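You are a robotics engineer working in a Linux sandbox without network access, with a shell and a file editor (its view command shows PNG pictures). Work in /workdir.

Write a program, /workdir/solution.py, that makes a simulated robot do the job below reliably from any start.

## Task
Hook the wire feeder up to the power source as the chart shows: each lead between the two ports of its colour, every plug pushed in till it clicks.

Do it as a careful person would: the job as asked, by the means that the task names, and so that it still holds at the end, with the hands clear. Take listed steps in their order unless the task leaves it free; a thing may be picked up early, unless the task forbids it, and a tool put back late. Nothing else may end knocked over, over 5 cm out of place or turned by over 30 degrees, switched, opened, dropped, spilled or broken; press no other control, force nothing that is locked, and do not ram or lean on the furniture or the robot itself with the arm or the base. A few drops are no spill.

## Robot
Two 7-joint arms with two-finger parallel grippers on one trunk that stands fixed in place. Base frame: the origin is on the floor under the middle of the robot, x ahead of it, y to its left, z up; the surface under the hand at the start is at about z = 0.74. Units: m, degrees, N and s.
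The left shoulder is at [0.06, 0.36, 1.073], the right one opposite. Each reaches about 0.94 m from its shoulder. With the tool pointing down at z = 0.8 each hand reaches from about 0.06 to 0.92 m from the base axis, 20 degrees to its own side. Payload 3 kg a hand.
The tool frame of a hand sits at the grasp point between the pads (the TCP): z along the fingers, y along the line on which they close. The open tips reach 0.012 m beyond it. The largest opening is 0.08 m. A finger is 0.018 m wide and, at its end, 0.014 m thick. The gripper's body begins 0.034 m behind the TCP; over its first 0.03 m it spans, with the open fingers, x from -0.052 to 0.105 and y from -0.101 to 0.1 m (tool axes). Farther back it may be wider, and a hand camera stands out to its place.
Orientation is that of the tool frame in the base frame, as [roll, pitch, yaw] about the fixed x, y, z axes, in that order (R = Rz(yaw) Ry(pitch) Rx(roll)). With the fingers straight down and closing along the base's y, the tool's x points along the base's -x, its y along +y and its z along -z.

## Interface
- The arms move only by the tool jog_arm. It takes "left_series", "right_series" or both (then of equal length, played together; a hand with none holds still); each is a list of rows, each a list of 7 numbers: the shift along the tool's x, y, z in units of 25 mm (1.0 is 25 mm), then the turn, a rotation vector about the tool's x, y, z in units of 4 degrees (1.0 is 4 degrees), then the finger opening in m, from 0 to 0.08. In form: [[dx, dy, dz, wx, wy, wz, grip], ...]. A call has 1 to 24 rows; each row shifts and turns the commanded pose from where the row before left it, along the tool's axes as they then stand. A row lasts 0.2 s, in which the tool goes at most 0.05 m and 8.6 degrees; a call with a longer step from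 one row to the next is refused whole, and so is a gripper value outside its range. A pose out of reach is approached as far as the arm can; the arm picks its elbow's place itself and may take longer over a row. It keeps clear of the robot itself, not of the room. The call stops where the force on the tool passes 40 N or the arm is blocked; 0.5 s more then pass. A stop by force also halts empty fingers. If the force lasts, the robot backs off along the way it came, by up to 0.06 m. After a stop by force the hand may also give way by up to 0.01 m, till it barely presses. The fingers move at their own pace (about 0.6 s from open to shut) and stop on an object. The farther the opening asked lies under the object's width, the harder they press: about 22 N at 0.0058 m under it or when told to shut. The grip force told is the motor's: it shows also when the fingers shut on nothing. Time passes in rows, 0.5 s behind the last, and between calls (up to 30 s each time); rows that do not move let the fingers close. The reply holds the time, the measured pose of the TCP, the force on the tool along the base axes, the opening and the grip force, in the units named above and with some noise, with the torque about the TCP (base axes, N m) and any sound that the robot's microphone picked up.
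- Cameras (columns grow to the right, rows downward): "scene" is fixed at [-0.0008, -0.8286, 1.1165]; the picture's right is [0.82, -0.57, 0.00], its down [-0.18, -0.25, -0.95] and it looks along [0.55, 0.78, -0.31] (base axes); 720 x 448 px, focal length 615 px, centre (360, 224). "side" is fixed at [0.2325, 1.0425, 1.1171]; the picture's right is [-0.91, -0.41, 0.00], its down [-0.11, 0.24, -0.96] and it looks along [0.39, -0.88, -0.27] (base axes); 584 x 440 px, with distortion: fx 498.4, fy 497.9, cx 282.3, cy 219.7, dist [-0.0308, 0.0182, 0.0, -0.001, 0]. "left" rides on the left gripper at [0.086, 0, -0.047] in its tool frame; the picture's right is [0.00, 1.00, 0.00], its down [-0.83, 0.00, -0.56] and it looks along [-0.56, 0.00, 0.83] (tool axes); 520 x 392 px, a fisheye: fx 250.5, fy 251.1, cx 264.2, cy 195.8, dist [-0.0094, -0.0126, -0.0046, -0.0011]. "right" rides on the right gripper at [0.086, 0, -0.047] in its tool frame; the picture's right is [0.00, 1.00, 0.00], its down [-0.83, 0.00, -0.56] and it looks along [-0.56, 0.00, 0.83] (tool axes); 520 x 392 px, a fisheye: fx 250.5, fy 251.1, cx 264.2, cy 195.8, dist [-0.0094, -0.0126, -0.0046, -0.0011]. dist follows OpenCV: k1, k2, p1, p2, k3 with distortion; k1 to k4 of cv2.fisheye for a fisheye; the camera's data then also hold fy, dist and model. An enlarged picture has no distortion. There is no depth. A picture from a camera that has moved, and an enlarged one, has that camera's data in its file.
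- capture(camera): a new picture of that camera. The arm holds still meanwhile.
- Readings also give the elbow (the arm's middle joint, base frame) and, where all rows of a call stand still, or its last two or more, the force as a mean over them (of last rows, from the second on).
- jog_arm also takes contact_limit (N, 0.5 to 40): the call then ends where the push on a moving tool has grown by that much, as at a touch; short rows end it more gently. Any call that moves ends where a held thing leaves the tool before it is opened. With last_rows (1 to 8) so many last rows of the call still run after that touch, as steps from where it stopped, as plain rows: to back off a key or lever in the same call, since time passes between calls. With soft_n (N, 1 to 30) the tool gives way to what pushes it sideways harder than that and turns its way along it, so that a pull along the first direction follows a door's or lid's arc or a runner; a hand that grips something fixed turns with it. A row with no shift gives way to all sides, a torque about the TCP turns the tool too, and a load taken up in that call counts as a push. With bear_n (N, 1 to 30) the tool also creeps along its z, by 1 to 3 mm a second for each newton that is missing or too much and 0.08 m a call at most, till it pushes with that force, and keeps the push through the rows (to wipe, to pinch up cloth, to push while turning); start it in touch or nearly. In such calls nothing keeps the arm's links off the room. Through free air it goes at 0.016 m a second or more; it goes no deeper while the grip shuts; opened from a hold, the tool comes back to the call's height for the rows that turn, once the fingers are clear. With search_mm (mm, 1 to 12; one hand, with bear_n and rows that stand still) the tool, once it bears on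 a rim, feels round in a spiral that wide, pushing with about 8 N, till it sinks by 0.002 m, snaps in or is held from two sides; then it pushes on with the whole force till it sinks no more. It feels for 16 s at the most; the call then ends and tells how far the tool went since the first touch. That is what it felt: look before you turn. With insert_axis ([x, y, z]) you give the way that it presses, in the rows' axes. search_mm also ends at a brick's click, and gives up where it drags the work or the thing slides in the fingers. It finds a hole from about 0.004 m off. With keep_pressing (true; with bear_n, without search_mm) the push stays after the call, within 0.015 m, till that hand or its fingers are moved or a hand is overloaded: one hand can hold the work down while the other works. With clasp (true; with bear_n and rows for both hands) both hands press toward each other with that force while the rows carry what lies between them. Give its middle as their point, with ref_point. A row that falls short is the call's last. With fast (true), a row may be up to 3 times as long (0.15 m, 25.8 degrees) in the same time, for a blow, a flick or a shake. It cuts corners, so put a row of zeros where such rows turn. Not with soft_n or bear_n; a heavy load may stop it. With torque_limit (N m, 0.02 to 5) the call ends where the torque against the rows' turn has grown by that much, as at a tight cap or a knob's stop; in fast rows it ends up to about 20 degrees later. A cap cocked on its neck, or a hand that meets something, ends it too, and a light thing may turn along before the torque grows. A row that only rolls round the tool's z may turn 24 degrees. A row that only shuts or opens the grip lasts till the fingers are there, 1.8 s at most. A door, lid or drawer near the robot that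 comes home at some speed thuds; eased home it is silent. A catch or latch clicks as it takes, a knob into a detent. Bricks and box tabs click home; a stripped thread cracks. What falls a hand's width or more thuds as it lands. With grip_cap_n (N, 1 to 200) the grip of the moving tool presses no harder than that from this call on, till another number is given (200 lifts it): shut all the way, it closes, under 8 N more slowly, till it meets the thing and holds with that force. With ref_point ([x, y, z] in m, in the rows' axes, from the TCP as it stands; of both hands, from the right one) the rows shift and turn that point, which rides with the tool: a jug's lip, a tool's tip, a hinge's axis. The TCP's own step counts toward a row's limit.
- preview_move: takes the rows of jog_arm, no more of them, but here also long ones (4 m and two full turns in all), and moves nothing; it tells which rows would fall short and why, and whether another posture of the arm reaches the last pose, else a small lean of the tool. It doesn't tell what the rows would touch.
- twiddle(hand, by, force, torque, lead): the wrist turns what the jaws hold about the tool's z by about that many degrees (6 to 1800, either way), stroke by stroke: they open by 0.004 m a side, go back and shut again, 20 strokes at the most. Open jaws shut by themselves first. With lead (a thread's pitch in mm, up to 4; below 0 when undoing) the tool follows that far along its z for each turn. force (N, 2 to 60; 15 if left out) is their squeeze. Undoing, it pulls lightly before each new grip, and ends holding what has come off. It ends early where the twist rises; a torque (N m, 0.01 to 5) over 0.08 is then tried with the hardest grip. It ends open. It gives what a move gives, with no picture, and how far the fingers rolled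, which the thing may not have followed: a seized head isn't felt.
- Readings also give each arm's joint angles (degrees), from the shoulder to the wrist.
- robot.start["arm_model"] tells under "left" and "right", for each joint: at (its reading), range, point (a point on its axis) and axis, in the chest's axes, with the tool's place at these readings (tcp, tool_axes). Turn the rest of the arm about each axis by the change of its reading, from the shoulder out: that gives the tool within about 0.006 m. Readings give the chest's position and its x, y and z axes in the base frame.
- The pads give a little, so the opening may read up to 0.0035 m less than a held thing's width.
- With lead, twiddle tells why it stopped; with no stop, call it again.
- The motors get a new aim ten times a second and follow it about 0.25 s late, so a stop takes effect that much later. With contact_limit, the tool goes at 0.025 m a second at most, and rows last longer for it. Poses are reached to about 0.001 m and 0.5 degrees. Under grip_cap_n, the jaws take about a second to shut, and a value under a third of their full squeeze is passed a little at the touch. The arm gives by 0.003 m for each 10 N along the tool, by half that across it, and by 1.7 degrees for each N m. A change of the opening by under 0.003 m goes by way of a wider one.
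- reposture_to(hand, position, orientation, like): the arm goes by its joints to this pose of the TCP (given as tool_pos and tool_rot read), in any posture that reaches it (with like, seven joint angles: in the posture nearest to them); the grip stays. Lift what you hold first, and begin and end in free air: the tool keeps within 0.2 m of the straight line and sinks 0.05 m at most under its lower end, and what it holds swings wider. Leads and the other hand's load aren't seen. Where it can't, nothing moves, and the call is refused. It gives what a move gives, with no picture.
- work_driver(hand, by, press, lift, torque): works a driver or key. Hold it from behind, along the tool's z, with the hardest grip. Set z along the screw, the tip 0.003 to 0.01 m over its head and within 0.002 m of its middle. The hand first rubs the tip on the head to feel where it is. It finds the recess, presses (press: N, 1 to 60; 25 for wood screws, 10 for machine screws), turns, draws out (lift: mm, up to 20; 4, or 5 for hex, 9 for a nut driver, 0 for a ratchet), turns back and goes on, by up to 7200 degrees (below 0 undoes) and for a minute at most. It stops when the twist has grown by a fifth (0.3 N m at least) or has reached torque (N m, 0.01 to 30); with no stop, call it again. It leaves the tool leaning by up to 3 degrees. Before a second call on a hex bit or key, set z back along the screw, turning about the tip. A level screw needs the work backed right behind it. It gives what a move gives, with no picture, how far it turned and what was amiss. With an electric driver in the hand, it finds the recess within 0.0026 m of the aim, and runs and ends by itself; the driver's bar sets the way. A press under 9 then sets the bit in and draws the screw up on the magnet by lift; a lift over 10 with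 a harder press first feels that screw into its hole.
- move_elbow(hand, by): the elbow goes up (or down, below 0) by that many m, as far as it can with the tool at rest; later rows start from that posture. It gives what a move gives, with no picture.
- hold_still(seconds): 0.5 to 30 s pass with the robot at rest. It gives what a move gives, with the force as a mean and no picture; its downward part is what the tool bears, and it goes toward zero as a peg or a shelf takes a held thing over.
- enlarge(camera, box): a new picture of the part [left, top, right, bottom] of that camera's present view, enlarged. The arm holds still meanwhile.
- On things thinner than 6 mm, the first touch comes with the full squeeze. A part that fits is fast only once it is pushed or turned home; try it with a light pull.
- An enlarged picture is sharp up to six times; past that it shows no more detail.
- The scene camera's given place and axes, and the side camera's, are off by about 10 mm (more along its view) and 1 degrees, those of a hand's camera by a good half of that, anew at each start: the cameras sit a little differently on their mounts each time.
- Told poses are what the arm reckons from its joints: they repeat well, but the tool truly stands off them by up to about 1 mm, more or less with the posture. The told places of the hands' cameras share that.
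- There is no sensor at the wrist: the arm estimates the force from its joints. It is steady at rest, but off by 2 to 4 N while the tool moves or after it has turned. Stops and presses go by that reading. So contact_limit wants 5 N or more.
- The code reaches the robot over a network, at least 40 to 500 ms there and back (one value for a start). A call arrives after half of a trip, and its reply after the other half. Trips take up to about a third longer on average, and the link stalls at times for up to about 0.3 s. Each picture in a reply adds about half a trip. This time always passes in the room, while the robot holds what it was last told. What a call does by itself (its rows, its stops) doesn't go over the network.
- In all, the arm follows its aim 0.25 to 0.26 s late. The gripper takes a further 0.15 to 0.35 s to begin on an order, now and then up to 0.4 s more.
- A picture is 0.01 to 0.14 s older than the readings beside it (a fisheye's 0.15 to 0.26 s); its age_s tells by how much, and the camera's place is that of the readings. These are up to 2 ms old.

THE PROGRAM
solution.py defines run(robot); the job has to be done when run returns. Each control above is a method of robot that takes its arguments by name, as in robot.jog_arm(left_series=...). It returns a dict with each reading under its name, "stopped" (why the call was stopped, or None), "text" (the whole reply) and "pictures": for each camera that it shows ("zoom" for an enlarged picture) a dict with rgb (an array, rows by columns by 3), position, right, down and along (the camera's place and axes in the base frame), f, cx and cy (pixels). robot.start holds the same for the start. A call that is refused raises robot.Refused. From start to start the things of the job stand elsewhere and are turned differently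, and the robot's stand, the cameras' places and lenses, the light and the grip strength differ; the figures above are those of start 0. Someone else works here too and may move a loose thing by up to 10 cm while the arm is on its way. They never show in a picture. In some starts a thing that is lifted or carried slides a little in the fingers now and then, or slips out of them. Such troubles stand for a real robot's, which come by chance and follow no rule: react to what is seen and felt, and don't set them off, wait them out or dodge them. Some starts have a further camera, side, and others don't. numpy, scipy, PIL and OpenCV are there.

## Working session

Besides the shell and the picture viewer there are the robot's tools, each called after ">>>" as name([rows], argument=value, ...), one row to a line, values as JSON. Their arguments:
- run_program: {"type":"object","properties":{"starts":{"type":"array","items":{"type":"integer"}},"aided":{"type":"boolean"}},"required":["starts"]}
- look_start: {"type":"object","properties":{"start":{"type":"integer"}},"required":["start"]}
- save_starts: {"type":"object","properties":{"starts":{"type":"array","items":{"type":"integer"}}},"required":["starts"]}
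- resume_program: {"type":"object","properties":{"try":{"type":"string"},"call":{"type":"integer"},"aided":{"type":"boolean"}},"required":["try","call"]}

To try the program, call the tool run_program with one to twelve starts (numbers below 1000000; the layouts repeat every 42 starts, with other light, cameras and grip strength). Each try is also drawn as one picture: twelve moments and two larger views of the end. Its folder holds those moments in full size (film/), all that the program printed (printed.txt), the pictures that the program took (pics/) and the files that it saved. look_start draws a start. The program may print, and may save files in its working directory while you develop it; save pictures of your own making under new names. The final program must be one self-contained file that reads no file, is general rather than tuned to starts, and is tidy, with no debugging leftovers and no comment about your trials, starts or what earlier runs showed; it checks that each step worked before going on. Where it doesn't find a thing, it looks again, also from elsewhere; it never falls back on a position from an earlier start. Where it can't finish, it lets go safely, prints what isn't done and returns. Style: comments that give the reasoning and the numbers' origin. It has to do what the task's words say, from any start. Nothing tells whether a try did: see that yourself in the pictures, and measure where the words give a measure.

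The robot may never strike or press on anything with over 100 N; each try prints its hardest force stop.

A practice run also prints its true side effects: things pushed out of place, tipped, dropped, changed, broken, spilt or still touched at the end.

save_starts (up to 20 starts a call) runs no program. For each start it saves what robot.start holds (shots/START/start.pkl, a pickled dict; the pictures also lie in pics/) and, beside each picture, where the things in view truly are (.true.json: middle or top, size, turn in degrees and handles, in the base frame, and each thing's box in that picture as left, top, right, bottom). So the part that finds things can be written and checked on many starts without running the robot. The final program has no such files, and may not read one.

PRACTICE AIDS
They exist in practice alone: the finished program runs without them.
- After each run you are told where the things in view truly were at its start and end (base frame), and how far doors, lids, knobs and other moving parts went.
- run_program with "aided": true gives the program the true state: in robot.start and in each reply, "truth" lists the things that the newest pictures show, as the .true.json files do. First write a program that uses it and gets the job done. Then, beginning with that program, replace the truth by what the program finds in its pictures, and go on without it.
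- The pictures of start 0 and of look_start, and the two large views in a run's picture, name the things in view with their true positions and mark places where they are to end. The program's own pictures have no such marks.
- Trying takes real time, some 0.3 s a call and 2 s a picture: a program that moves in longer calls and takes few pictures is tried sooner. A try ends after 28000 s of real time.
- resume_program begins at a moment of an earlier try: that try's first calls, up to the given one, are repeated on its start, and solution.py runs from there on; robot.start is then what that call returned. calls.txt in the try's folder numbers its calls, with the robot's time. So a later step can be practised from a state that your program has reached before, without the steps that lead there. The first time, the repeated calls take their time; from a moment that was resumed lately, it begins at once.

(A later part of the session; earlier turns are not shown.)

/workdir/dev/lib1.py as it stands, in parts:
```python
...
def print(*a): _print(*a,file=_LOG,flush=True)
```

```bash
cd /workdir; python dev/short.py 010_start5 010_start12 010_start1 | cut -c1-200
```

```text
== 010_start5
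1|31 R1~r 1.2/11.1  L0.79 g-0.9 ok
2|50 G0~r 2.5/7.3  L0.54 g-1.3 ok
3|67 R0r 0.0/5.0  L0.78 g-0.9 r1.5 r0.8 H0.67/1.0(-1,1,-0 y1 p1) e(0.0,1.0,1.4,1,0) P14/19! ok
4|99 U1~l 2.4/4.0  L0.81 g-1.0 ok
5|116 K1r 0.0/1.2  L0.62 g-0.6 r1.8 r1.1 H0.52/1.0(-1,0,-0 y0 p-0) e(1.1,1.1,1.6,1,0) P14/19! ok
6|148 U0l 0.0/2.3  L0.81 g-1.0 r1.4 r1.1 H0.65/1.0(-0,2,0 y-0 p0) e(0.1,0.4,1.4,0,0) P14/19! ok
7|186 K0l 0.0/3.0  L0.63 g-0.6 r1.4 r0.9 H0.51/1.0(-1,3,-1 y1 p0) e(-0.4,0.7,0.9,1,0) P14/15! ok
8|218 N1t3r 1.1/3.2  g-0.9 ok
9|231 U1r 0.8/1.9  L0.76 err[1.0, -0.1, 1.7, 21.0, -0.0] g-1.1 r1.3 r1.0 H0.66/1.0(1,1,0 y-0 p0) e(0.8,1.4,1.0,0,0) P14/19! ok
10|263 G1r 0.0/0.8  L0.52 g-1.3 r0.7 r0.5 H0.45/1.0(-0,2,0 y0 p0) e(1.0,1.1,1.5,1,0) P9/20! ok
11|293 G0l 0.1/0.7  L0.53 g-1.3 r1.3 r0.8 H0.52/1.0(-1,2,1 y0 p0) e(0.0,0.9,1.7,0,0) P6/18! ok
12|323 N0r 0.0/0.6  L0.74 g-0.7 r1.2 r0.6 H0.64/1.0(-1,1,0 y0 p1) e(0.2,0.5,1.4,0,0) P10/16! ok
13|355 N1r 0.0/0.5  L0.74 g-0.7 r1.4 r0.8 H0.62/1.0(1,1,0 y1 p0) e(1.2,1.0,0.6,1,0) P12/17! ok
14|386 R1r 0.4/0.4  L0.80 g-0.9 r1.2 r0.8 H0.63/1.0(-0,1,1 y-0 p-0) e(1.1,1.0,1.6,0,0) P13/14! ok
  I 0.59/0.8/0.5 0.63/0.9/1.0 0.74/1.0/1.1 0.78/1.0/0.6 0.76/1.0/0.7 0.57/0.8/0.7 0.57/0.9/1.0 0.73/1.0/0.8 0.77/1.0/0.3 0.75/1.0/0.3
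== 010_start12
 REACH REACH
1|35 R1~r 1.5/14.9  L0.80 g-0.8 ok
2|54 U1~l 1.5/9.6  L0.80 g-0.8 ok
3|71 K0l 0.0/9.1  L0.62 g-0.5 r1.6 r0.8 H0.56/1.0(-0,1,0 y-0 p0) e(-0.0,0.8,1.3,0,1) P14/17! ok
4|103 R0r 0.4/8.7  L0.82 g-0.8 r1.7 r0.8 H0.62/1.0(-1,-4,1 y0 p-0) e(0.1,0.4,1.0,0,1) P14/16! ok
5|135 N1~r 1.1/5.1  L0.75 g-0.6 ok
6|155 G1t6r 1.2/4.0  < ? 157 right hand would fall short: row 1, 2, 3, 4 (row 1: joint 4 at its end (1 is at the shoulder); short by 0.06 m and 3.0 degrees; another posture> FAIL
7|165 K1r 0.0/5.1  L0.63 g-0.5 r1.7 r1.1 H0.52/1.0(-1,0,0 y1 p-0) e(1.1,-0.4,1.7,0,0) P14/14! ok
8|202 G0~r 2.4/4.4  L0.54 g-1.1 ok
9|219 N0r 0.0/1.7  L0.74 B3 g-0.5 r1.7 r0.7 H0.63/1.0(-1,-0,1 y0 p1) e(0.8,-0.4,1.5,1,0) P12/14! ok
10|254 G1r 0.0/4.2  L0.53 g-1.2 r0.6 r0.6 H0.50/1.0(-1,1,1 y0 p0) e(0.0,-0.2,2.6,1,0) FORCE miss FORCE r0.5 r0.6 H0.52/1.0(-0,1,1 y2 p0) e(0.7,0.3,2.7,0,0) FORCE FORCE FAIL
11|296 U0l 1.3/4.0  L0.80 g-0.8 r1.6 r0.9 H0.67/1.0(0,0,0 y0 p0) e(0.4,0.2,1.1,0,0) P14/15! ok
12|328 G0l 0.2/3.2  L0.51 g-1.1 r1.3 r0.8 H0.47/1.0(1,1,1 y1 p1) e(0.8,0.9,1.4,0,1) P9/20! ok
13|358 G1r 0.7/3.1  L0.54 g-1.1 r0.6 r0.7 H0.49/1.0(-1,1,1 y-0 p0) e(0.9,-0.1,1.9,0,0) miss P7/10! FORCE ok
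14|390 R1t6r 1.9/2.0  g-1.1 ok
15|403 N1r 0.7/0.8  L0.76 g-0.7 r1.3 r1.1 H0.60/1.0(-1,1,1 y0 p0) e(0.4,0.2,1.9,0,0) P12/20! ok
16|436 R1r 0.0/0.0  L0.80 g-0.7 r1.3 r1.1 H0.65/1.0(-1,0,0 y0 p0) e(1.2,0.5,1.6,0,0) P14/19! ok
17|468 U1r 0.0/0.0  L0.81 g-0.8 r1.0 r0.7 H0.64/1.0(-0,-0,0 y-1 p0) e(0.8,-0.1,2.3,0,0) P14/18! ok
  I 0.55/0.9/0.6 0.62/0.9/0.8 0.74/1.0/1.2 0.76/1.0/1.1 0.74/1.0/1.0 0.57/0.9/0.6 0.62/0.9/0.3 0.75/1.0/0.4 0.78/1.0/0.2 0.76/1.0/0.1
== 010_start1
1|36 G0l 0.0/10.7  L0.56 g-1.3 r1.8 r0.9 H0.51/1.0(0,1,0 y-0 p1) e(-0.5,0.5,1.0,0,0) P8/14! ok
2|70 N1t6r 1.3/7.7  g-0.9 ok
3|85 R1r 0.0/5.8  L0.80 g-1.1 r2.3 r1.1 H0.65/1.0(-0,1,0 y0 p1) e(-0.5,0.4,0.9,0,1) P14/19! ok
4|117 G1r 0.0/5.0  L0.55 g-1.3 r0.7 r0.7 H0.54/1.0(1,-0,-1 y-0 p1) e(-0.1,0.5,0.8,0,1) FORCE FORCE r0.8 r0.8 H0.54/1.0(0,0,-0 y0 p0) e(-0.6,0.2,0.7,0,0) FORCE FORCE FORCE FAIL
5|154 R0r 0.0/4.8  L0.81 g-1.1 r1.6 r0.9 H0.65/1.0(-1,1,0 y-0 p0) e(-1.0,0.4,0.8,-1,0) P14/14! ok
6|188 K1r 0.0/6.4  L0.61 g-0.6 r1.6 r1.1 H0.50/1.0(-1,1,1 y0 p-1) e(-0.1,0.2,0.5,0,0) P14/20! ok
7|220 N0r 0.0/5.3  L0.74 g-0.8 r1.9 r0.8 H0.64/1.0(-1,1,0 y0 p0) e(-1.1,0.5,1.3,0,0) P12/15! ok
8|256 G1r 1.7/6.4  L0.57 B4 g-1.4 r0.8 r0.6 H0.56/1.0(-1,1,-1 y-0 p-1) e(-0.8,0.4,0.8,0,0) P6/16! ok
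9|287 N1r 0.0/5.2  L0.74 g-0.9 r1.2 r0.9 H0.62/1.0(-0,0,0 y-1 p-1) e(0.2,0.2,0.9,-1,0) P12/20! ok
10|320 U1~l 1.0/2.3  L0.80 g-1.1 ok
11|339 U0l 0.8/2.0  L0.82 g-1.1 r1.4 r0.9 H0.67/1.0(-0,0,-0 y-0 p1) e(-0.6,0.5,0.7,0,1) P14/18! ok
12|373 U1r 0.0/1.2  L0.80 g-1.1 r1.0 r0.9 H0.64/1.0(-0,0,1 y-0 p1) e(-0.5,0.4,1.3,0,1) P13/15! ok
13|406 K0l 1.2/1.2  L0.64 g-0.7 r0.9 r0.8 H0.53/0.9(-1,1,1 y0 p-0) e(-1.5,0.4,1.1,0,0) P14/16! ok
  I 0.56/0.9/-0.1 0.63/0.9/1.1 0.76/1.0/0.5 0.78/1.0/0.3 0.75/1.0/0.8 0.58/0.9/-9.7 0.56/0.9/-0.2 0.74/1.0/1.0 0.78/1.0/0.4 0.76/1.0/1.1
14|450 K1t3r 3.3/3.3 [black:0.49] g-1.0 FORCE FORCE FAIL
15|464 K1t3r 2.7/2.9  B10 FAIL
16|479 K1t4r 2.8/5.4 [black:0.56] g-1.0 FORCE FAIL
17|493 K1t6r 4.0/5.7  g-1.1 FORCE FAIL
18|509 K1t3r 3.9/4.4  B6 g-8.0 FAIL
19|520 K1t3r 4.2/4.5  g-0.8 FORCE POP FAIL
  I 0.56/0.9/0.0 0.63/0.9/1.2 0.76/1.0/0.7 0.77/1.0/0.5 0.75/1.0/1.0 0.52/0.9/5.1 g-0.5 P9/23 0.58/0.9/-0.0 0.74/1.0/1.1 0.77/1.0/1.9 0.75/1.0/1.8
20|567 K1t4r 5.0/6.6 [black:0.55] g-1.1 FORCE FAIL
21|589 K1t5r 6.2/7.3 [black:0.54] g-1.1 FORCE FAIL
22|611 K1t4r 6.0/8.0 [black:0.52] g-1.0 FORCE FAIL
23|625 K1r 8.5/8.5  L0.59 FORCE B33 FAIL
24|638 K1r 10.3/10.3  L0.60 FORCE B32 FAIL
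25|651 K1t5r 6.3/8.3  g-1.0 FORCE FAIL
26|667 K1t3r 6.8/6.8  g-1.1 POP ok
  I 0.56/0.9/0.3 0.63/0.9/1.2 0.76/1.0/0.6 0.41/0.2/-8.4 0.75/1.0/0.5 0.47/0.5/-7.5 0.64/0.9/2.8 0.73/1.0/1.0 0.77/1.0/1.9 0.75/1.0/1.6
27|689 U0t5r 2.5/5.7  B3 g-0.7 FORCE FAIL
28|710 U0t7r 2.4/4.5 [black:0.37] g-1.0 FORCE FAIL
29|730 U0t7r 4.0/6.5 [black:0.35] B3 g-1.4 FORCE FAIL
30|751 U0t6r 3.8/8.0 [black:0.59] < ? 753 right hand would fall short: row 3 (row 3: joint 4 at its end (1 is at the shoulder); short by 0.023 m and 7.0 degrees; another posture of the > FAIL
31|764 K1r 0.7/9.2  L0.62 g-0.7 r0.4 r1.1 H0.52/1.0(1,0,0 y-1 p0) e(0.2,1.0,0.8,0,0) P6/26 r0.5 r1.1 H0.53/0.9(1,0,0 y2 p-0) e(1.0,0.7,1.1,2,1) P5/24 FAIL
32|829 K1r 2.5/6.4 [black:0.37] L0.25/p0.5 FAIL
33|847 K1r 2.8/7.4  L0.61 g-0.7 r0.5 r1.1 H0.48/1.0(1,0,0 y-2 p-0) e(0.4,0.2,0.6,0,0) P4/25 r0.5 r1.1 H0.52/1.0(-0,2,0 y2 p-0) e(0.1,0.7,0.8,1,0) P7/23 FORCE FAIL
34|906 U0r 7.0/7.0  L0.69/p0.8 B12 FAIL
35|927 U0r 9.4/9.7 [black:0.35] L0.73 B10 FAIL
36|946 K1~r 5.1/8.9  L0.61 g-0.7 ok
37|971 K1r 4.8/8.6 [black:0.35] L0.11/p0.1 FAIL
38|987 K1r 4.6/8.2 [black:0.38] L0.11/p0.1 FAIL
39|1003 K1r 4.6/8.5 [black:0.38] L0.11/p0.1 FAIL
40|1021 U0r 10.0/10.1 [black:0.37] L0.68/p0.7 B18 FAIL
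41|1042 K1~l 7.3/10.9 [black:0.37] L0.11/p0.2 FAIL
42|1060 K1r 4.6/8.1 [black:0.37] L0.11/p0.1 FAIL
43|1076 K1r 4.8/8.3 [black:0.35] L0.12/p0.2 FAIL
44|1094 K1r 4.7/8.2 [black:0.36] L0.11/p0.2 FAIL
45|1110 K1~l 8.0/11.6 [black:0.33] L0.12/p0.1 FAIL
```

```bash
cd /workdir; python dev/short.py 010_start3 010_start8 | sed -E 's/ e\([^)]*\)//g; s/\(-?[0-9],-?[0-9],-?[0-9] y-?[0-9] p-?[0-9]\)//g' | cut -c1-130 | awk '!/^(2[6-9]|[34][0-9])\|/'
```

```text
== 010_start3
1|33 R1~r 1.0/13.0  L0.78 g-0.9 ok
2|52 G0~r 2.9/7.6  L0.48 g-1.4 ok
3|69 K1r 0.0/9.8  L0.63 g-0.6 r1.8 r1.1 H0.52/1.0 P14/17! ok
4|101 R0l 0.0/10.9  L0.80 g-0.9 r1.1 r1.0 H0.66/1.0 P14/18! ok
5|133 G1r 1.4/10.0  L0.53 B5 g-1.4 r0.8 r0.5 H0.54/1.0 P6/18! ok
6|166 N1~r 1.3/4.8  L0.75 g-0.7 ok
7|183 N0t5r 2.2/4.5  g-1.0 ok
8|204 R1r 0.0/1.8 [green:0.53] L0.78 g-0.9 r1.4 r1.0 H0.66/1.0 P14/20! ok
9|238 N1~r 1.9/4.6  L0.75 B16 FAIL
10|251 N0l 1.9/5.3  L0.77 B16 FAIL
11|266 N1~r 3.0/5.9  L0.75 B16 FAIL
12|279 N0l 2.6/6.0  L0.77 B16 FAIL
13|294 U1r 0.9/7.5  L0.79 g-0.9 r1.2 r0.9 H0.65/1.0 P12/17! ok
14|326 U0t7r 1.7/6.9  g-1.2 FORCE FAIL
15|340 K0l 0.0/5.0  L0.62 g-0.6 r1.4 r0.9 H0.54/1.0 P14/18! ok
16|372 U0r 0.4/6.5  L0.80 g-0.9 r1.7 r0.8 H0.65/1.0 P14/18! ok
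17|404 G0t7r 1.5/6.7  g-0.4 POP ok
  I 0.57/0.8/0.5 0.32/0.0/2.2 0.40/0.3/-18.8 0.76/1.0/0.7 0.75/1.0/0.5 0.52/0.7/0.9 0.32/0.0/-8.9 0.39/0.1/-11.7 0.75/1.0/4.4 g-0.
18|452 N0~l 1.4/5.2 [grey:0.43,blue:0.45] L0.66 err[-1.2, 1.4, 1.4, -7.0, -0.0] B20 FAIL
19|471 G1r 1.3/5.7 [grey:0.43,blue:0.45] L0.24/p0.5 FAIL
20|489 N0~l 2.6/6.1 [grey:0.42,blue:0.46] L0.68 err[-1.9, 0.9, 2.2, -7.0, -0.0] B5 g4.0 FAIL
21|510 N0l 0.7/5.3 [grey:0.48,blue:0.46] L0.65 B7 g2.7 FAIL
22|531 N0l 0.7/5.1 [grey:0.42,blue:0.46] L0.69 B7 g2.3 FAIL
23|552 N1t4l 2.1/5.6 [grey:0.47,blue:0.45] g-1.0 ok
24|571 G0t4r 4.2/8.7 [grey:0.44,blue:0.45] B13 FAIL
25|586 U1t6r 2.3/4.9 [grey:0.47,blue:0.46] g-1.2 FORCE FAIL
  I 0.58/0.8/1.1 0.32/0.0/2.3 0.40/0.1/-13.8 0.77/1.0/1.3 0.75/1.0/0.8 0.52/0.9/-9.8 0.37/0.0/-9.1 0.71/1.0/3.7 g-0.7 P0/26 0.44/0
== 010_start8
1|37 G1~r 1.2/10.1  L0.49 g-1.2 ok
2|54 G0l 0.4/9.0  L0.53 g-1.2 r1.9 r0.8 H0.46/1.0 P6/20! ok
3|84 R0l 0.1/7.5  L0.79 g-0.9 r1.3 r0.8 H0.66/1.0 P14/16! ok
4|116 R1r 0.0/7.8  L0.80 g-0.8 r2.0 r1.2 H0.65/1.0 P14/13! ok
5|147 U1~l 1.8/6.9  L0.80 g-0.9 ok
6|164 K0l 0.0/5.0  L0.64 g-0.6 r1.0 r0.7 H0.55/0.9 P14/19! ok
7|196 K1r 0.5/4.9  L0.65 g-0.6 r1.2 r1.1 H0.52/1.0 FORCE FORCE r1.2 r1.2 H0.53/1.0 FORCE FORCE FORCE REACH FAIL
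8|232 K1t5l 1.5/6.0  g-0.8 ok
9|245 G1r 1.1/5.2  L0.60 B4 g-1.1 SLIP FAIL
10|261 U0l 0.4/3.9  L0.80 g-0.9 r1.6 r0.9 H0.66/1.0 P14/17! ok
11|293 G1r 0.7/4.4  L0.57 g-1.1 r0.4 r0.7 H0.46/1.0 FORCE FORCE FORCE r0.2 r0.7 H0.44/0.9 FORCE FORCE FORCE FAIL
12|326 K1t5l 2.9/6.8  g-1.0 FORCE FAIL
13|340 K1t5l 4.4/8.5  B5 g-8.0 FAIL
14|351 K1t4l 3.9/7.7  g-1.0 ok
15|364 K1r 0.4/3.9  L0.60 g-0.4 r1.3 r1.2 H0.52/1.0 FORCE FORCE r1.3 r1.2 H0.52/1.0 FORCE REACH REACH REACH THUD REACH FAIL
16|403 G1~r 1.3/5.1 [black:0.43] L0.55 g-1.1 ok
17|420 K1t4l 3.7/8.0  g-0.8 ok
18|433 K1r 0.7/4.8  L0.62 B4 g-0.6 r1.4 r1.2 H0.51/1.0 P14/16! ok
19|468 G1~l 1.7/5.4  L0.58 B5 g-1.2 ok
20|486 U1r 0.0/3.6  L0.80 g-0.9 r1.1 r0.8 H0.66/1.0 P14/15! ok
21|517 G1r 0.7/4.3  L0.57 g-1.2 r0.1 r0.6 H0.45/1.0 FORCE r0.1 r0.6 H0.48/0.9 FORCE FORCE FORCE FAIL
22|550 G1r 0.7/4.3  L0.55 g-1.2 r0.1 r0.6 H0.46/1.0 FORCE FORCE FORCE r0.1 r0.6 H0.47/0.9 FORCE FORCE FORCE FAIL
23|583 G1~l 1.9/5.5  L0.57 g-1.2 ok
24|600 G1~l 2.3/5.9  L0.50 g-1.2 ok
25|617 G1r 0.7/4.3  L0.48 g-1.2 SLIP FAIL
```

```bash
cd /workdir; python dev/short.py 010_start9 010_start15 010_start18| sed -E 's/ e\([^)]*\)//g; s/\(-?[0-9],-?[0-9],-?[0-9] y-?[0-9] p-?[0-9]\)//g' | cut -c1-130 | awk '!/^(2[3-9]|[34][0-9])\|/' | grep -v '^  I'
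```

```text
== 010_start9
 REACH REACH
1|35 K1~l 1.1/6.4  L0.63 g-0.5 ok
2|52 G1~r 1.1/4.5  L0.51 g-1.3 ok
3|71 U1r 0.0/2.9  L0.79 g-0.9 r1.5 r0.6 H0.58/1.0 P15/14! ok
4|103 K0l 0.0/2.4  L0.61 g-0.5 r1.5 r0.9 H0.49/1.0 P14/19! ok
5|135 G0~l 1.6/3.4  L0.50 g-1.3 ok
6|160 R1r 0.0/5.3 [grey:0.37] L0.79 err[3.3, 1.2, 1.5, 1.0, -1.0] g-0.9 r2.0 r0.7 H0.58/1.0 miss P14/18! ok
7|204 G0~l 1.8/4.3 [black:0.54,grey:0.54] L0.52 g-1.3 ok
8|221 R0r 0.4/4.4  L0.78 err[4.7, 0.7, 0.5, 0.0, 1.0] g-0.9 r1.2 r0.6 H0.40/1.0(1,5,-1 y-18 p-3) P1/25 r1.4 r0.8 H0.41/1.0(1,5,0 y
9|277 G0t6l 1.8/4.7  g-0.8 ok
10|292 K1r 0.8/3.5  L0.36/p0.3 err[11.7, 1.5, 3.3, -14.0, -1.0] FAIL
11|304 G1~l 1.3/4.0  L0.56 g-1.3 ok
12|321 G0l 0.0/2.6  L0.49 g-1.0 r1.8 r1.1 H0.54/1.0 P8/14! ok
13|350 N1t6r 2.1/3.7  REACH < ? 352 right hand would fall short: row 1, 2, 3, 4 (row 1: joint 2, 4 at its end (1 is at the shoulde
14|357 U0l 1.3/4.2  L0.77 g-0.9 r2.0 r1.4 H0.65/1.0 P14/13! ok
15|390 N0r 0.0/2.0  L0.74 g-0.7 r1.3 r0.6 H0.60/1.0 P13/18! ok
16|422 N1r 0.4/2.1  L0.74 err[2.7, -1.0, 2.5, 0.0, -1.0] g-0.7 r2.1 r0.6 H0.62/1.0 P12/16! ok
17|453 R0r 1.1/1.2  L0.72 g-0.9 r1.0 r0.5 H0.61/1.0 P9/24 r1.0 r0.5 H0.59/1.0 P9/25 REACH REACH REACH REACH FAIL
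18|526 R0~l 1.4/12.5 [grey:0.18] L0.79 g-1.2 ok
19|551 K1r 1.6/3.1 [grey:0.40] L0.60 err[3.2, -0.1, 1.4, -0.0, -0.0] g-0.5 r1.4 r0.7 H0.46/1.0 P10/26 r1.3 r0.5 H0.49/1.0 P14/16! 
20|610 R0t5r 1.2/11.7 [grey:0.19] < ? 612 right hand would fall short: row 1, 2, 3, 4, 5 (row 1: the arm would meet the robot's bo
21|623 R0t4r 1.7/12.6 [grey:0.18] g-1.0 ok
22|642 R0r 0.4/11.8 [grey:0.17] L0.79 g-0.9 r0.9 r0.4 H0.63/1.0 P10/25 r0.9 r0.5 H0.63/1.0 P10/26 FAIL
== 010_start15
1|33 K0l 0.0/7.9  L0.60 g-0.3 r1.6 r0.9 H0.55/0.9 P14/17! ok
2|65 R1~r 1.1/6.3  L0.79 g-0.8 ok
3|84 K1r 0.0/6.1  L0.62 g-0.3 r1.8 r1.2 H0.48/0.7 P14/14! ok
4|116 R0l 0.0/5.9  L0.80 g-0.8 r1.5 r0.9 H0.68/1.0 P14/16! ok
5|148 G1r 1.8/7.2  L0.53 g-1.1 r0.8 r0.7 H0.54/1.0 P8/18! ok
6|180 R1r 0.4/5.4  L0.78 g-0.8 r1.4 r1.2 H0.63/1.0 P13/22! ok
7|214 G0l 1.0/5.9  L0.62 B4 g-1.1 r2.1 r1.0 H0.52/1.0 P8/20! ok
8|245 N0~r 1.5/4.6  L0.75 g-0.4 ok
9|262 N1r 0.2/3.3  L0.75 g-0.8 r1.2 r0.8 H0.62/1.0 P12/14! ok
10|293 U1l 0.0/2.5  L0.79 g-0.8 r1.2 r0.9 H0.66/1.0 P15/14! ok
11|329 N0l 0.4/7.8  L0.75 g-0.4 r1.9 r1.1 H0.65/1.0 P12/15! ok
12|360 U0l 8.5/8.5  L0.64/p0.6 B6 g-0.8 r1.9 r0.6 H0.56/0.4 FAIL
13|387 U0~l 7.0/7.0  L0.66 g5.8 FAIL
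14|403 U0l 11.6/11.6  L0.67 B6 g-0.8 r1.9 r0.6 H0.61/1.0 P12/13! ok
15|446 G0t6l 5.9/10.4 [grey:0.19,blue:0.48] POP g-3.6 FAIL
16|490 G0l 10.8/10.8 [grey:0.18] L0.16/p0.1 FAIL
17|506 G0l 10.2/10.2 [grey:0.21] FORCE FORCE FAIL
18|521 G0t4l 14.3/14.8 [grey:0.19] B45 FAIL
19|536 G0~l 13.2/13.6 [grey:0.18] FORCE L0.15/p0.1 FAIL
20|552 G0l 11.5/11.5 [grey:0.18] FORCE FORCE FAIL
21|567 G0l 13.3/13.3 [grey:0.18] FORCE FORCE L0.18/p0.3 FAIL
22|585 G0~l 12.7/13.2 [grey:0.18] FORCE L0.13/p0.2 FAIL
== 010_start18
1|31 G0~r 1.3/9.0  L0.53 B5 g-1.3 ok
2|49 R0r 0.1/7.2  L0.80 g-1.1 r1.5 r0.9 H0.66/1.0 P14/18! ok
3|81 R1r 0.0/6.9  L0.79 g-1.1 r2.3 r1.2 H0.66/1.0 P14/19! ok
4|113 G1r 0.0/6.3  L0.50 g-1.3 r1.0 r0.8 H0.50/1.0 P8/19! ok
5|143 U1~r 1.6/5.4  L0.80 g-0.9 ok
6|160 K1r 0.0/4.9  L0.65 g-0.6 r1.5 r1.1 H0.55/1.0 P16/13! ok
7|194 U1r 0.0/4.0  L0.79 g-0.9 r1.2 r0.9 H0.66/1.0 P14/19! ok
8|232 U0t7r 1.2/9.3 [grey:0.47] g-1.1 ok
9|251 K0l 1.2/6.4 [grey:0.42] L0.58 B9 FAIL
10|270 K0t5r 1.4/7.8 [grey:0.43] g-1.0 ok
11|286 U0r 0.4/7.0  L0.80 g-1.1 r2.0 r1.0 H0.65/1.0 P14/14! ok
12|325 G0l 2.2/12.7 [black:0.29] L0.55 g-1.3 r1.3 r1.0 H0.54/1.0 P8/16! ok
13|360 K0l 5.2/8.7 [black:0.36] L0.37/p0.3 FAIL
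14|376 K0t4r 4.4/8.1 [black:0.43] g-8.0 FAIL
15|392 N0r 0.0/8.8 [black:0.36] L0.76 g-0.8 r1.7 r0.8 H0.64/1.0 P12/17! ok
16|429 N1r 1.1/7.6 [black:0.40] L0.77 g-0.8 SLIP FAIL
17|450 K0t5r 4.6/5.5 [black:0.34] g-8.0 FAIL
18|466 N1r 1.3/7.7 [black:0.40] L0.77 g-0.9 r1.1 r0.9 H0.60/1.0 P12/16! ok
19|503 K0t6r 5.0/5.3 [black:0.31] g-3.1 POP FORCE FAIL
20|542 K0~l 11.1/24.8 [black:0.32,grey:0.57] L0.39/p0.8 FAIL
21|558 G1r 6.7/23.1 [black:0.32,grey:0.57] L0.54 g-1.3 r0.8 r0.6 H0.48/1.0 P8/18! ok
22|594 K1r 9.8/21.0 [black:0.38,grey:0.49] L0.58 B16 FAIL
```

```bash
cd /workdir; awk '/^PLAN 117/,/^PLAN 154/' runs/010_start1/log.txt | sed -n 12,44p | cut -c1-230; grep -m1 CAL -A3 runs/010_start1/log.txt | cut -c1-250 | head -1
```

```text
   . 128 216.0 r [0.4945, -0.1536, 0.788] [179.8, 5.3, 177.2] F [0.5, 3.9, -3.0] gap 0.0205 38.7 J [24, 22, 0, 142, -12, 11, 38]
   . 129 219.4 l [0.4123, 0.1155, 0.8482] [179.9, 15.0, 113.0] F [-1.2, -0.4, 2.0] gap 0.08 0.1 J [40, 6, 0, 154, 49, 9, -75]
  REG 0.67 [ 0.5992 -0.0303  0.8667]
  REG 0.73 [-0.0034 -0.0666  0.0667]
HELD 0.54 paint 0.99 [ 0.6907 -0.1355 -0.5318] yaw -0.1 pitch 0.8 err [-0.1  0.5  0.8] 0 1
   . 132 221.6 r [0.5167, -0.1561, 0.789] [179.7, 4.6, 177.0] F [0.4, 3.3, -0.3] gap 0.0205 39.6 J [21, 24, 2, 139, -10, 14, 36]
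   . 133 223.2 r [0.5188, -0.1555, 0.789] [179.6, 4.7, 177.4] F [1.2, 4.4, -2.9] gap 0.0205 39.1 J [21, 24, 2, 138, -10, 14, 35]
 ! 133 ['stopped in row 3 (right hand): the force on the tool passed its limit at 40 N (the readings are from after the stop); the commanded pose is now the measured one']
   . 134 224.2 r [0.5213, -0.1552, 0.7891] [179.6, 4.7, 177.3] F [1.2, 5.3, -2.4] gap 0.0205 38.9 J [21, 24, 2, 138, -10, 14, 35]
 ! 134 ['stopped in row 1 (right hand): the force on the tool passed its limit at 40 N (the readings are from after the stop); the commanded pose is now the measured one']
   . 135 226.0 r [0.4944, -0.1542, 0.7896] [179.7, 4.7, 177.3] F [0.7, 5.7, -1.0] gap 0.0205 38.5 J [23, 22, 1, 142, -11, 12, 37]
   . 136 227.4 l [0.4121, 0.1144, 0.8493] [179.9, 15.0, 113.0] F [-0.3, -0.3, 2.4] gap 0.08 0.1 J [40, 6, 0, 154, 49, 9, -74]
  REG 0.76 [ 0.7324 -0.037   0.6   ]
  REG 0.77 [ 0.0067  0.1332 -0.1333]
HELD 0.54 paint 0.99 [ 0.3547  0.1891 -0.0957] yaw 0.0 pitch 0.2 err [-0.6  0.2  0.7] 0 0
   . 139 229.7 r [0.5121, -0.1554, 0.7886] [179.5, 4.7, 177.4] F [0.9, 5.7, -3.4] gap 0.0205 38.8 J [21, 23, 2, 140, -10, 13, 36]
 ! 139 ['stopped in row 3 (right hand): the force on the tool passed its limit at 40 N (the readings are from after the stop); the commanded pose is now the measured one']
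   . 140 230.8 r [0.5195, -0.1551, 0.7895] [179.5, 4.9, 177.7] F [0.3, 6.4, -3.1] gap 0.0205 38.9 J [21, 24, 2, 138, -10, 14, 35]
 ! 140 ['stopped in row 3 (right hand): the force on the tool passed its limit at 40 N (the readings are from after the stop); the commanded pose is now the measured one']
   . 141 231.6 r [0.5232, -0.1556, 0.7893] [179.5, 4.5, 177.4] F [-3.8, 7.0, 0.9] gap 0.0205 38.7 J [20, 24, 2, 137, -10, 14, 34]
  ENTER (0, 0) 0.7 4.1
   . 142 232.4 r [0.5234, -0.1557, 0.7892] [179.3, 4.2, 177.4] F [-6.9, 5.4, 2.5] gap 0.0205 38.5 J [20, 24, 3, 137, -9, 15, 34]
  ENTER (0, 0) 0.9 7.1
   . 143 233.5 r [0.5253, -0.1566, 0.7892] [179.0, 4.3, 177.6] F [4.3, 5.1, -4.1] gap 0.0205 38.8 J [19, 24, 3, 137, -9, 14, 33]
 ! 143 ['stopped in row 1 (right hand): the force on the tool passed its limit at 40 N (the readings are from after the stop); the commanded pose is now the measured one']
   . 144 235.6 r [0.4938, -0.1554, 0.7891] [179.0, 4.3, 177.5] F [2.7, 4.5, -2.5] gap 0.0205 39.0 J [22, 22, 2, 142, -10, 12, 36]
   . 145 238.9 r [0.3792, -0.2496, 0.835] [-179.6, 4.6, 112.6] F [1.8, -0.2, -1.4] gap 0.0205 38.8 J [24, -2, -6, 166, -18, 16, 102]
   . 146 240.2 r [0.38, -0.2507, 0.7891] [179.9, 4.8, 112.1] F [0.7, 0.4, -2.2] gap 0.0205 38.6 J [25, 10, -10, 164, -29, 6, 112]
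   . 147 242.2 r [0.3803, -0.2503, 0.7557] [-179.9, 5.2, 112.0] F [-1.3, 0.9, 3.4] gap 0.0205 39.5 J [36, 19, -17, 163, -17, -1, 104]
   . 148 243.3 r [0.3802, -0.2502, 0.7557] [-179.9, 5.2, 112.1] F [-1.1, 0.3, 3.6] gap 0.0306 0.1 J [36, 19, -17, 163, -17, -1, 104]
   . 149 244.9 r [0.3796, -0.25, 0.87] [-179.9, 5.2, 112.1] F [-1.1, -0.9, 2.0] gap 0.0306 0.0 J [44, -11, -28, 166, -25, 25, 107]
RESULT False
   . 150 248.9 l [0.4047, 0.0469, 0.9601] [-179.9, -24.8, 179.9] F [-0.1, 0.1, 0.3] gap 0.08 0.0 J [48, 6, -12, 127, 17, 69, 27]
CAL [array([0.5236, 0.0283, 0.7849, 0.6459]), array([ 0.5565, -0.2553,  0.7849, -2.8947])] {'left': array([-0.0053, -0.0009,  0.0134,  0.0042, -0.0037, -0.0018]), 'right': array([-0.0008,  0.0034,  0.0113, -0.0094, -0.0126,  0.0034])} 52 [['red', 'bl
```

```bash
cd /workdir/dev; python show_plan.py 010_start3:1:20
```

```text
(no output)
```

View /tmp/a.png

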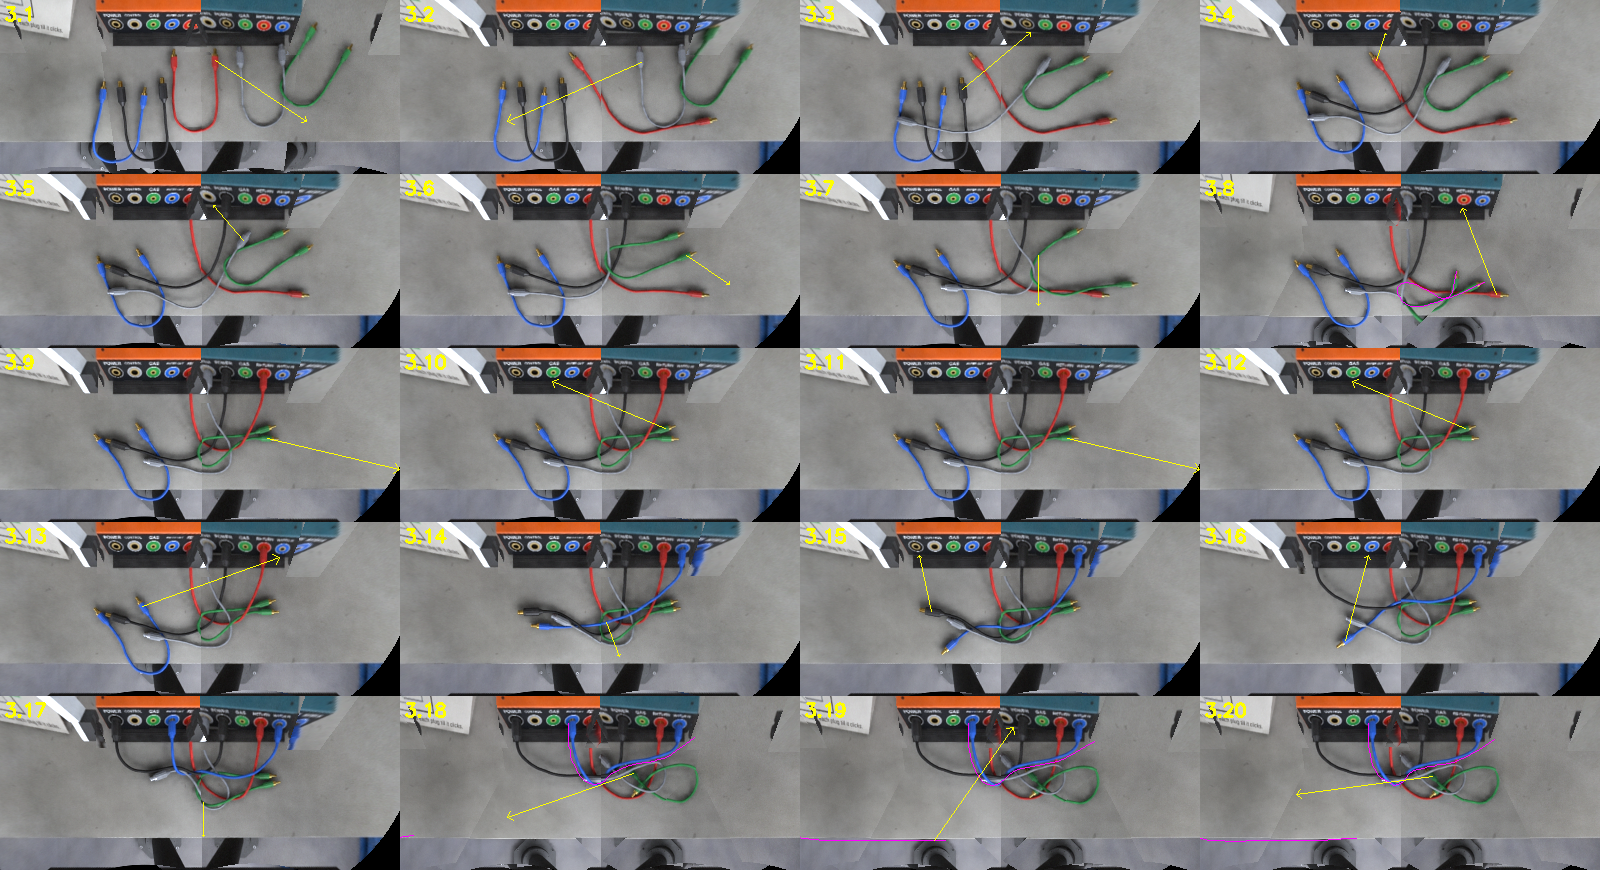

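```bash
cd /workdir/dev; python show_plan.py 010_start15:1:12 010_start18:1:12
```

```text
(no output)
```

View /tmp/a.png

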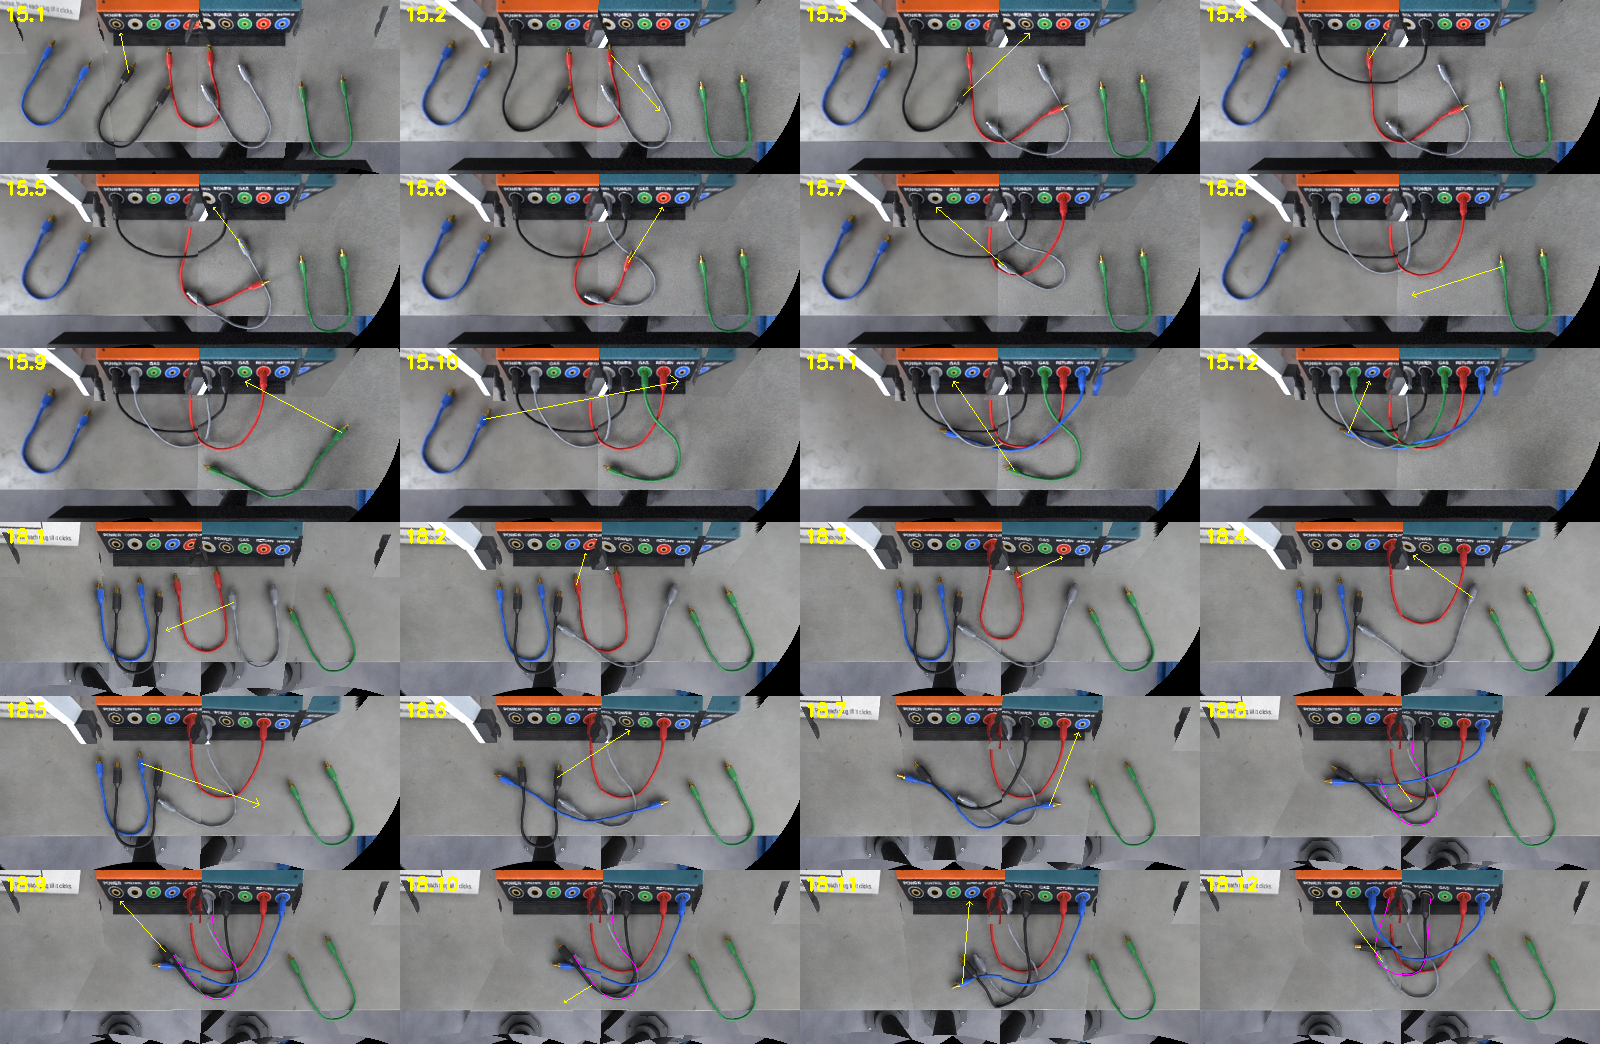

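```bash
cd /workdir; for f in runs/0{05,06,07,08,09,10}_start*/log.txt; do grep -m1 '^CAL' $f | python -c "
import sys,re,numpy as np
l=sys.stdin.read()
if l:
  n=[float(x) for x in re.findall(r'-?\d+\.\d*(?:e-?\d+)?',l)]
  a=n[:4];b=n[4:8]; xa=a[0]+0.132*np.sin(np.radians(a[3])); xb=b[0]-0.132*np.sin(np.radians(b[3]))
  print('$f'[5:-8],a[:2],a[3],b[:2],b[3],'z',a[2],'edge dx %.0f'%((xb-xa)*1000),'dy %.3f'%(a[1]-b[1]))"; done 2>/dev/null | sort -t_ -k2 -u; awk '/^PLAN 453/,/^PLAN 526/' runs/010_start9/log.txt | sed -n 14,44p | cut -c1-150 | grep -v '^   \. 4[78]'
```

```text
006_start0 [0.6784, 0.125] 2.075 [0.6794, -0.1613] 0.3212 z 0.7819 edge dx -5 dy 0.286
009_start0 [0.6791, 0.1245] 2.46 [0.6808, -0.1585] 0.1349 z 0.7849 edge dx -4 dy 0.283
008_start0 [0.6792, 0.1242] 2.3948 [0.6807, -0.1588] 0.1438 z 0.7849 edge dx -4 dy 0.283
006_start1 [0.5235, 0.03] 0.1765 [0.5565, -0.2573] -2.7628 z 0.7818 edge dx 39 dy 0.287
010_start1 [0.5236, 0.0283] 0.6459 [0.5565, -0.2553] -2.8947 z 0.7849 edge dx 38 dy 0.284
008_start1 [0.5238, 0.0283] 0.5099 [0.5563, -0.2553] -2.9811 z 0.785 edge dx 38 dy 0.284
010_start12 [0.6304, 0.0191] 0.0034 [0.6335, -0.2628] -8.81 z 0.7855 edge dx 23 dy 0.282
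009_start15 [0.5797, 0.1697] -0.0294 [0.5798, -0.1082] 0.0961 z 0.7838 edge dx -0 dy 0.278
010_start15 [0.5798, 0.1696] -0.0917 [0.5798, -0.1084] 0.0401 z 0.784 edge dx 0 dy 0.278
010_start18 [0.6801, -0.0308] -0.0753 [0.6699, -0.3116] -2.2684 z 0.7846 edge dx -5 dy 0.281
009_start2 [0.6795, 0.0688] -0.1065 [0.7007, -0.2166] -3.4655 z 0.7847 edge dx 29 dy 0.285
008_start2 [0.6802, 0.0693] -0.1394 [0.7012, -0.2162] -3.4981 z 0.7852 edge dx 29 dy 0.285
008_start3 [0.6299, 0.1197] 0.0953 [0.6301, -0.1626] -3.339 z 0.7847 edge dx 8 dy 0.282
010_start3 [0.6302, 0.1197] 0.0178 [0.6302, -0.1625] -3.3499 z 0.7847 edge dx 8 dy 0.282
008_start4 [0.687, 0.0789] 0.1795 [0.68, -0.2089] 0.1381 z 0.7841 edge dx -8 dy 0.288
008_start5 [0.6442, 0.0763] 2.7814 [0.6646, -0.2087] -1.7494 z 0.7844 edge dx 18 dy 0.285
010_start5 [0.6444, 0.0766] 2.868 [0.6651, -0.2084] -1.7188 z 0.7852 edge dx 18 dy 0.285
008_start6 [0.7348, -0.0291] 7.0228 [0.73, -0.3084] 0.0096 z 0.7849 edge dx -21 dy 0.279
008_start7 [0.73, -0.0312] -0.0625 [0.7301, -0.3091] 0.0478 z 0.7847 edge dx 0 dy 0.278
009_start8 [0.7144, 0.1719] 1.0076 [0.7531, -0.1076] -4.4359 z 0.7845 edge dx 47 dy 0.279
010_start8 [0.7145, 0.1721] 0.9691 [0.753, -0.1074] -4.4303 z 0.7845 edge dx 46 dy 0.279
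010_start9 [0.6012, 0.0724] 2.6257 [0.5986, -0.208] -4.207 z 0.7852 edge dx 1 dy 0.280
   . 466 732.9 r [0.5363, -0.0288, 0.7895] [-179.9, 5.3, -177.2] F [-1.0, -1.4, 1.2] gap 0.0177 31.5 J [35, 32, 0, 123, -7, 22, 39]
   . 467 736.1 l [0.4264, 0.2306, 0.8482] [179.7, 14.8, 118.3] F [2.5, 1.0, -0.9] gap 0.08 0.0 J [23, 2, 2, 160, 54, 10, -89]
  REG 0.98 [0.1998 0.0092 0.4667]
  REG 0.48 [-0.0489  1.0655 -0.2   ]
HELD 0.61 paint 0.99 [0.509  1.5052 0.0504] yaw 0.8 pitch 0.2 err [0.8 0.5 2.2] 0 -1
  ENTER (0, 0) 2.5 2.1
  ENTER (0, 0) 4.2 0.7
  PUSH 0.2 [-0.6 -2.4  0.7] False
  PUSH 1.9 [-4.2 -2.9  2.4] False
  PUSH 3.2 [-6.1 -3.   2.4] False
  PUSH 6.4 [-5.4  0.7  1.2] False
  PUSH 7.6 [-5.7  0.5  2.7] False
  PUSH 8.7 [-11.1  -2.7   4.9] False
  PUSH 9.0 [-16.2  -2.3   4.2] False
  PUSH 9.1 [-21.   -2.6   3.6] False
  PUSH 9.2 [-24.2  -3.4   4.5] False
  PUSH 9.2 [-23.3  -3.    2.5] False
```

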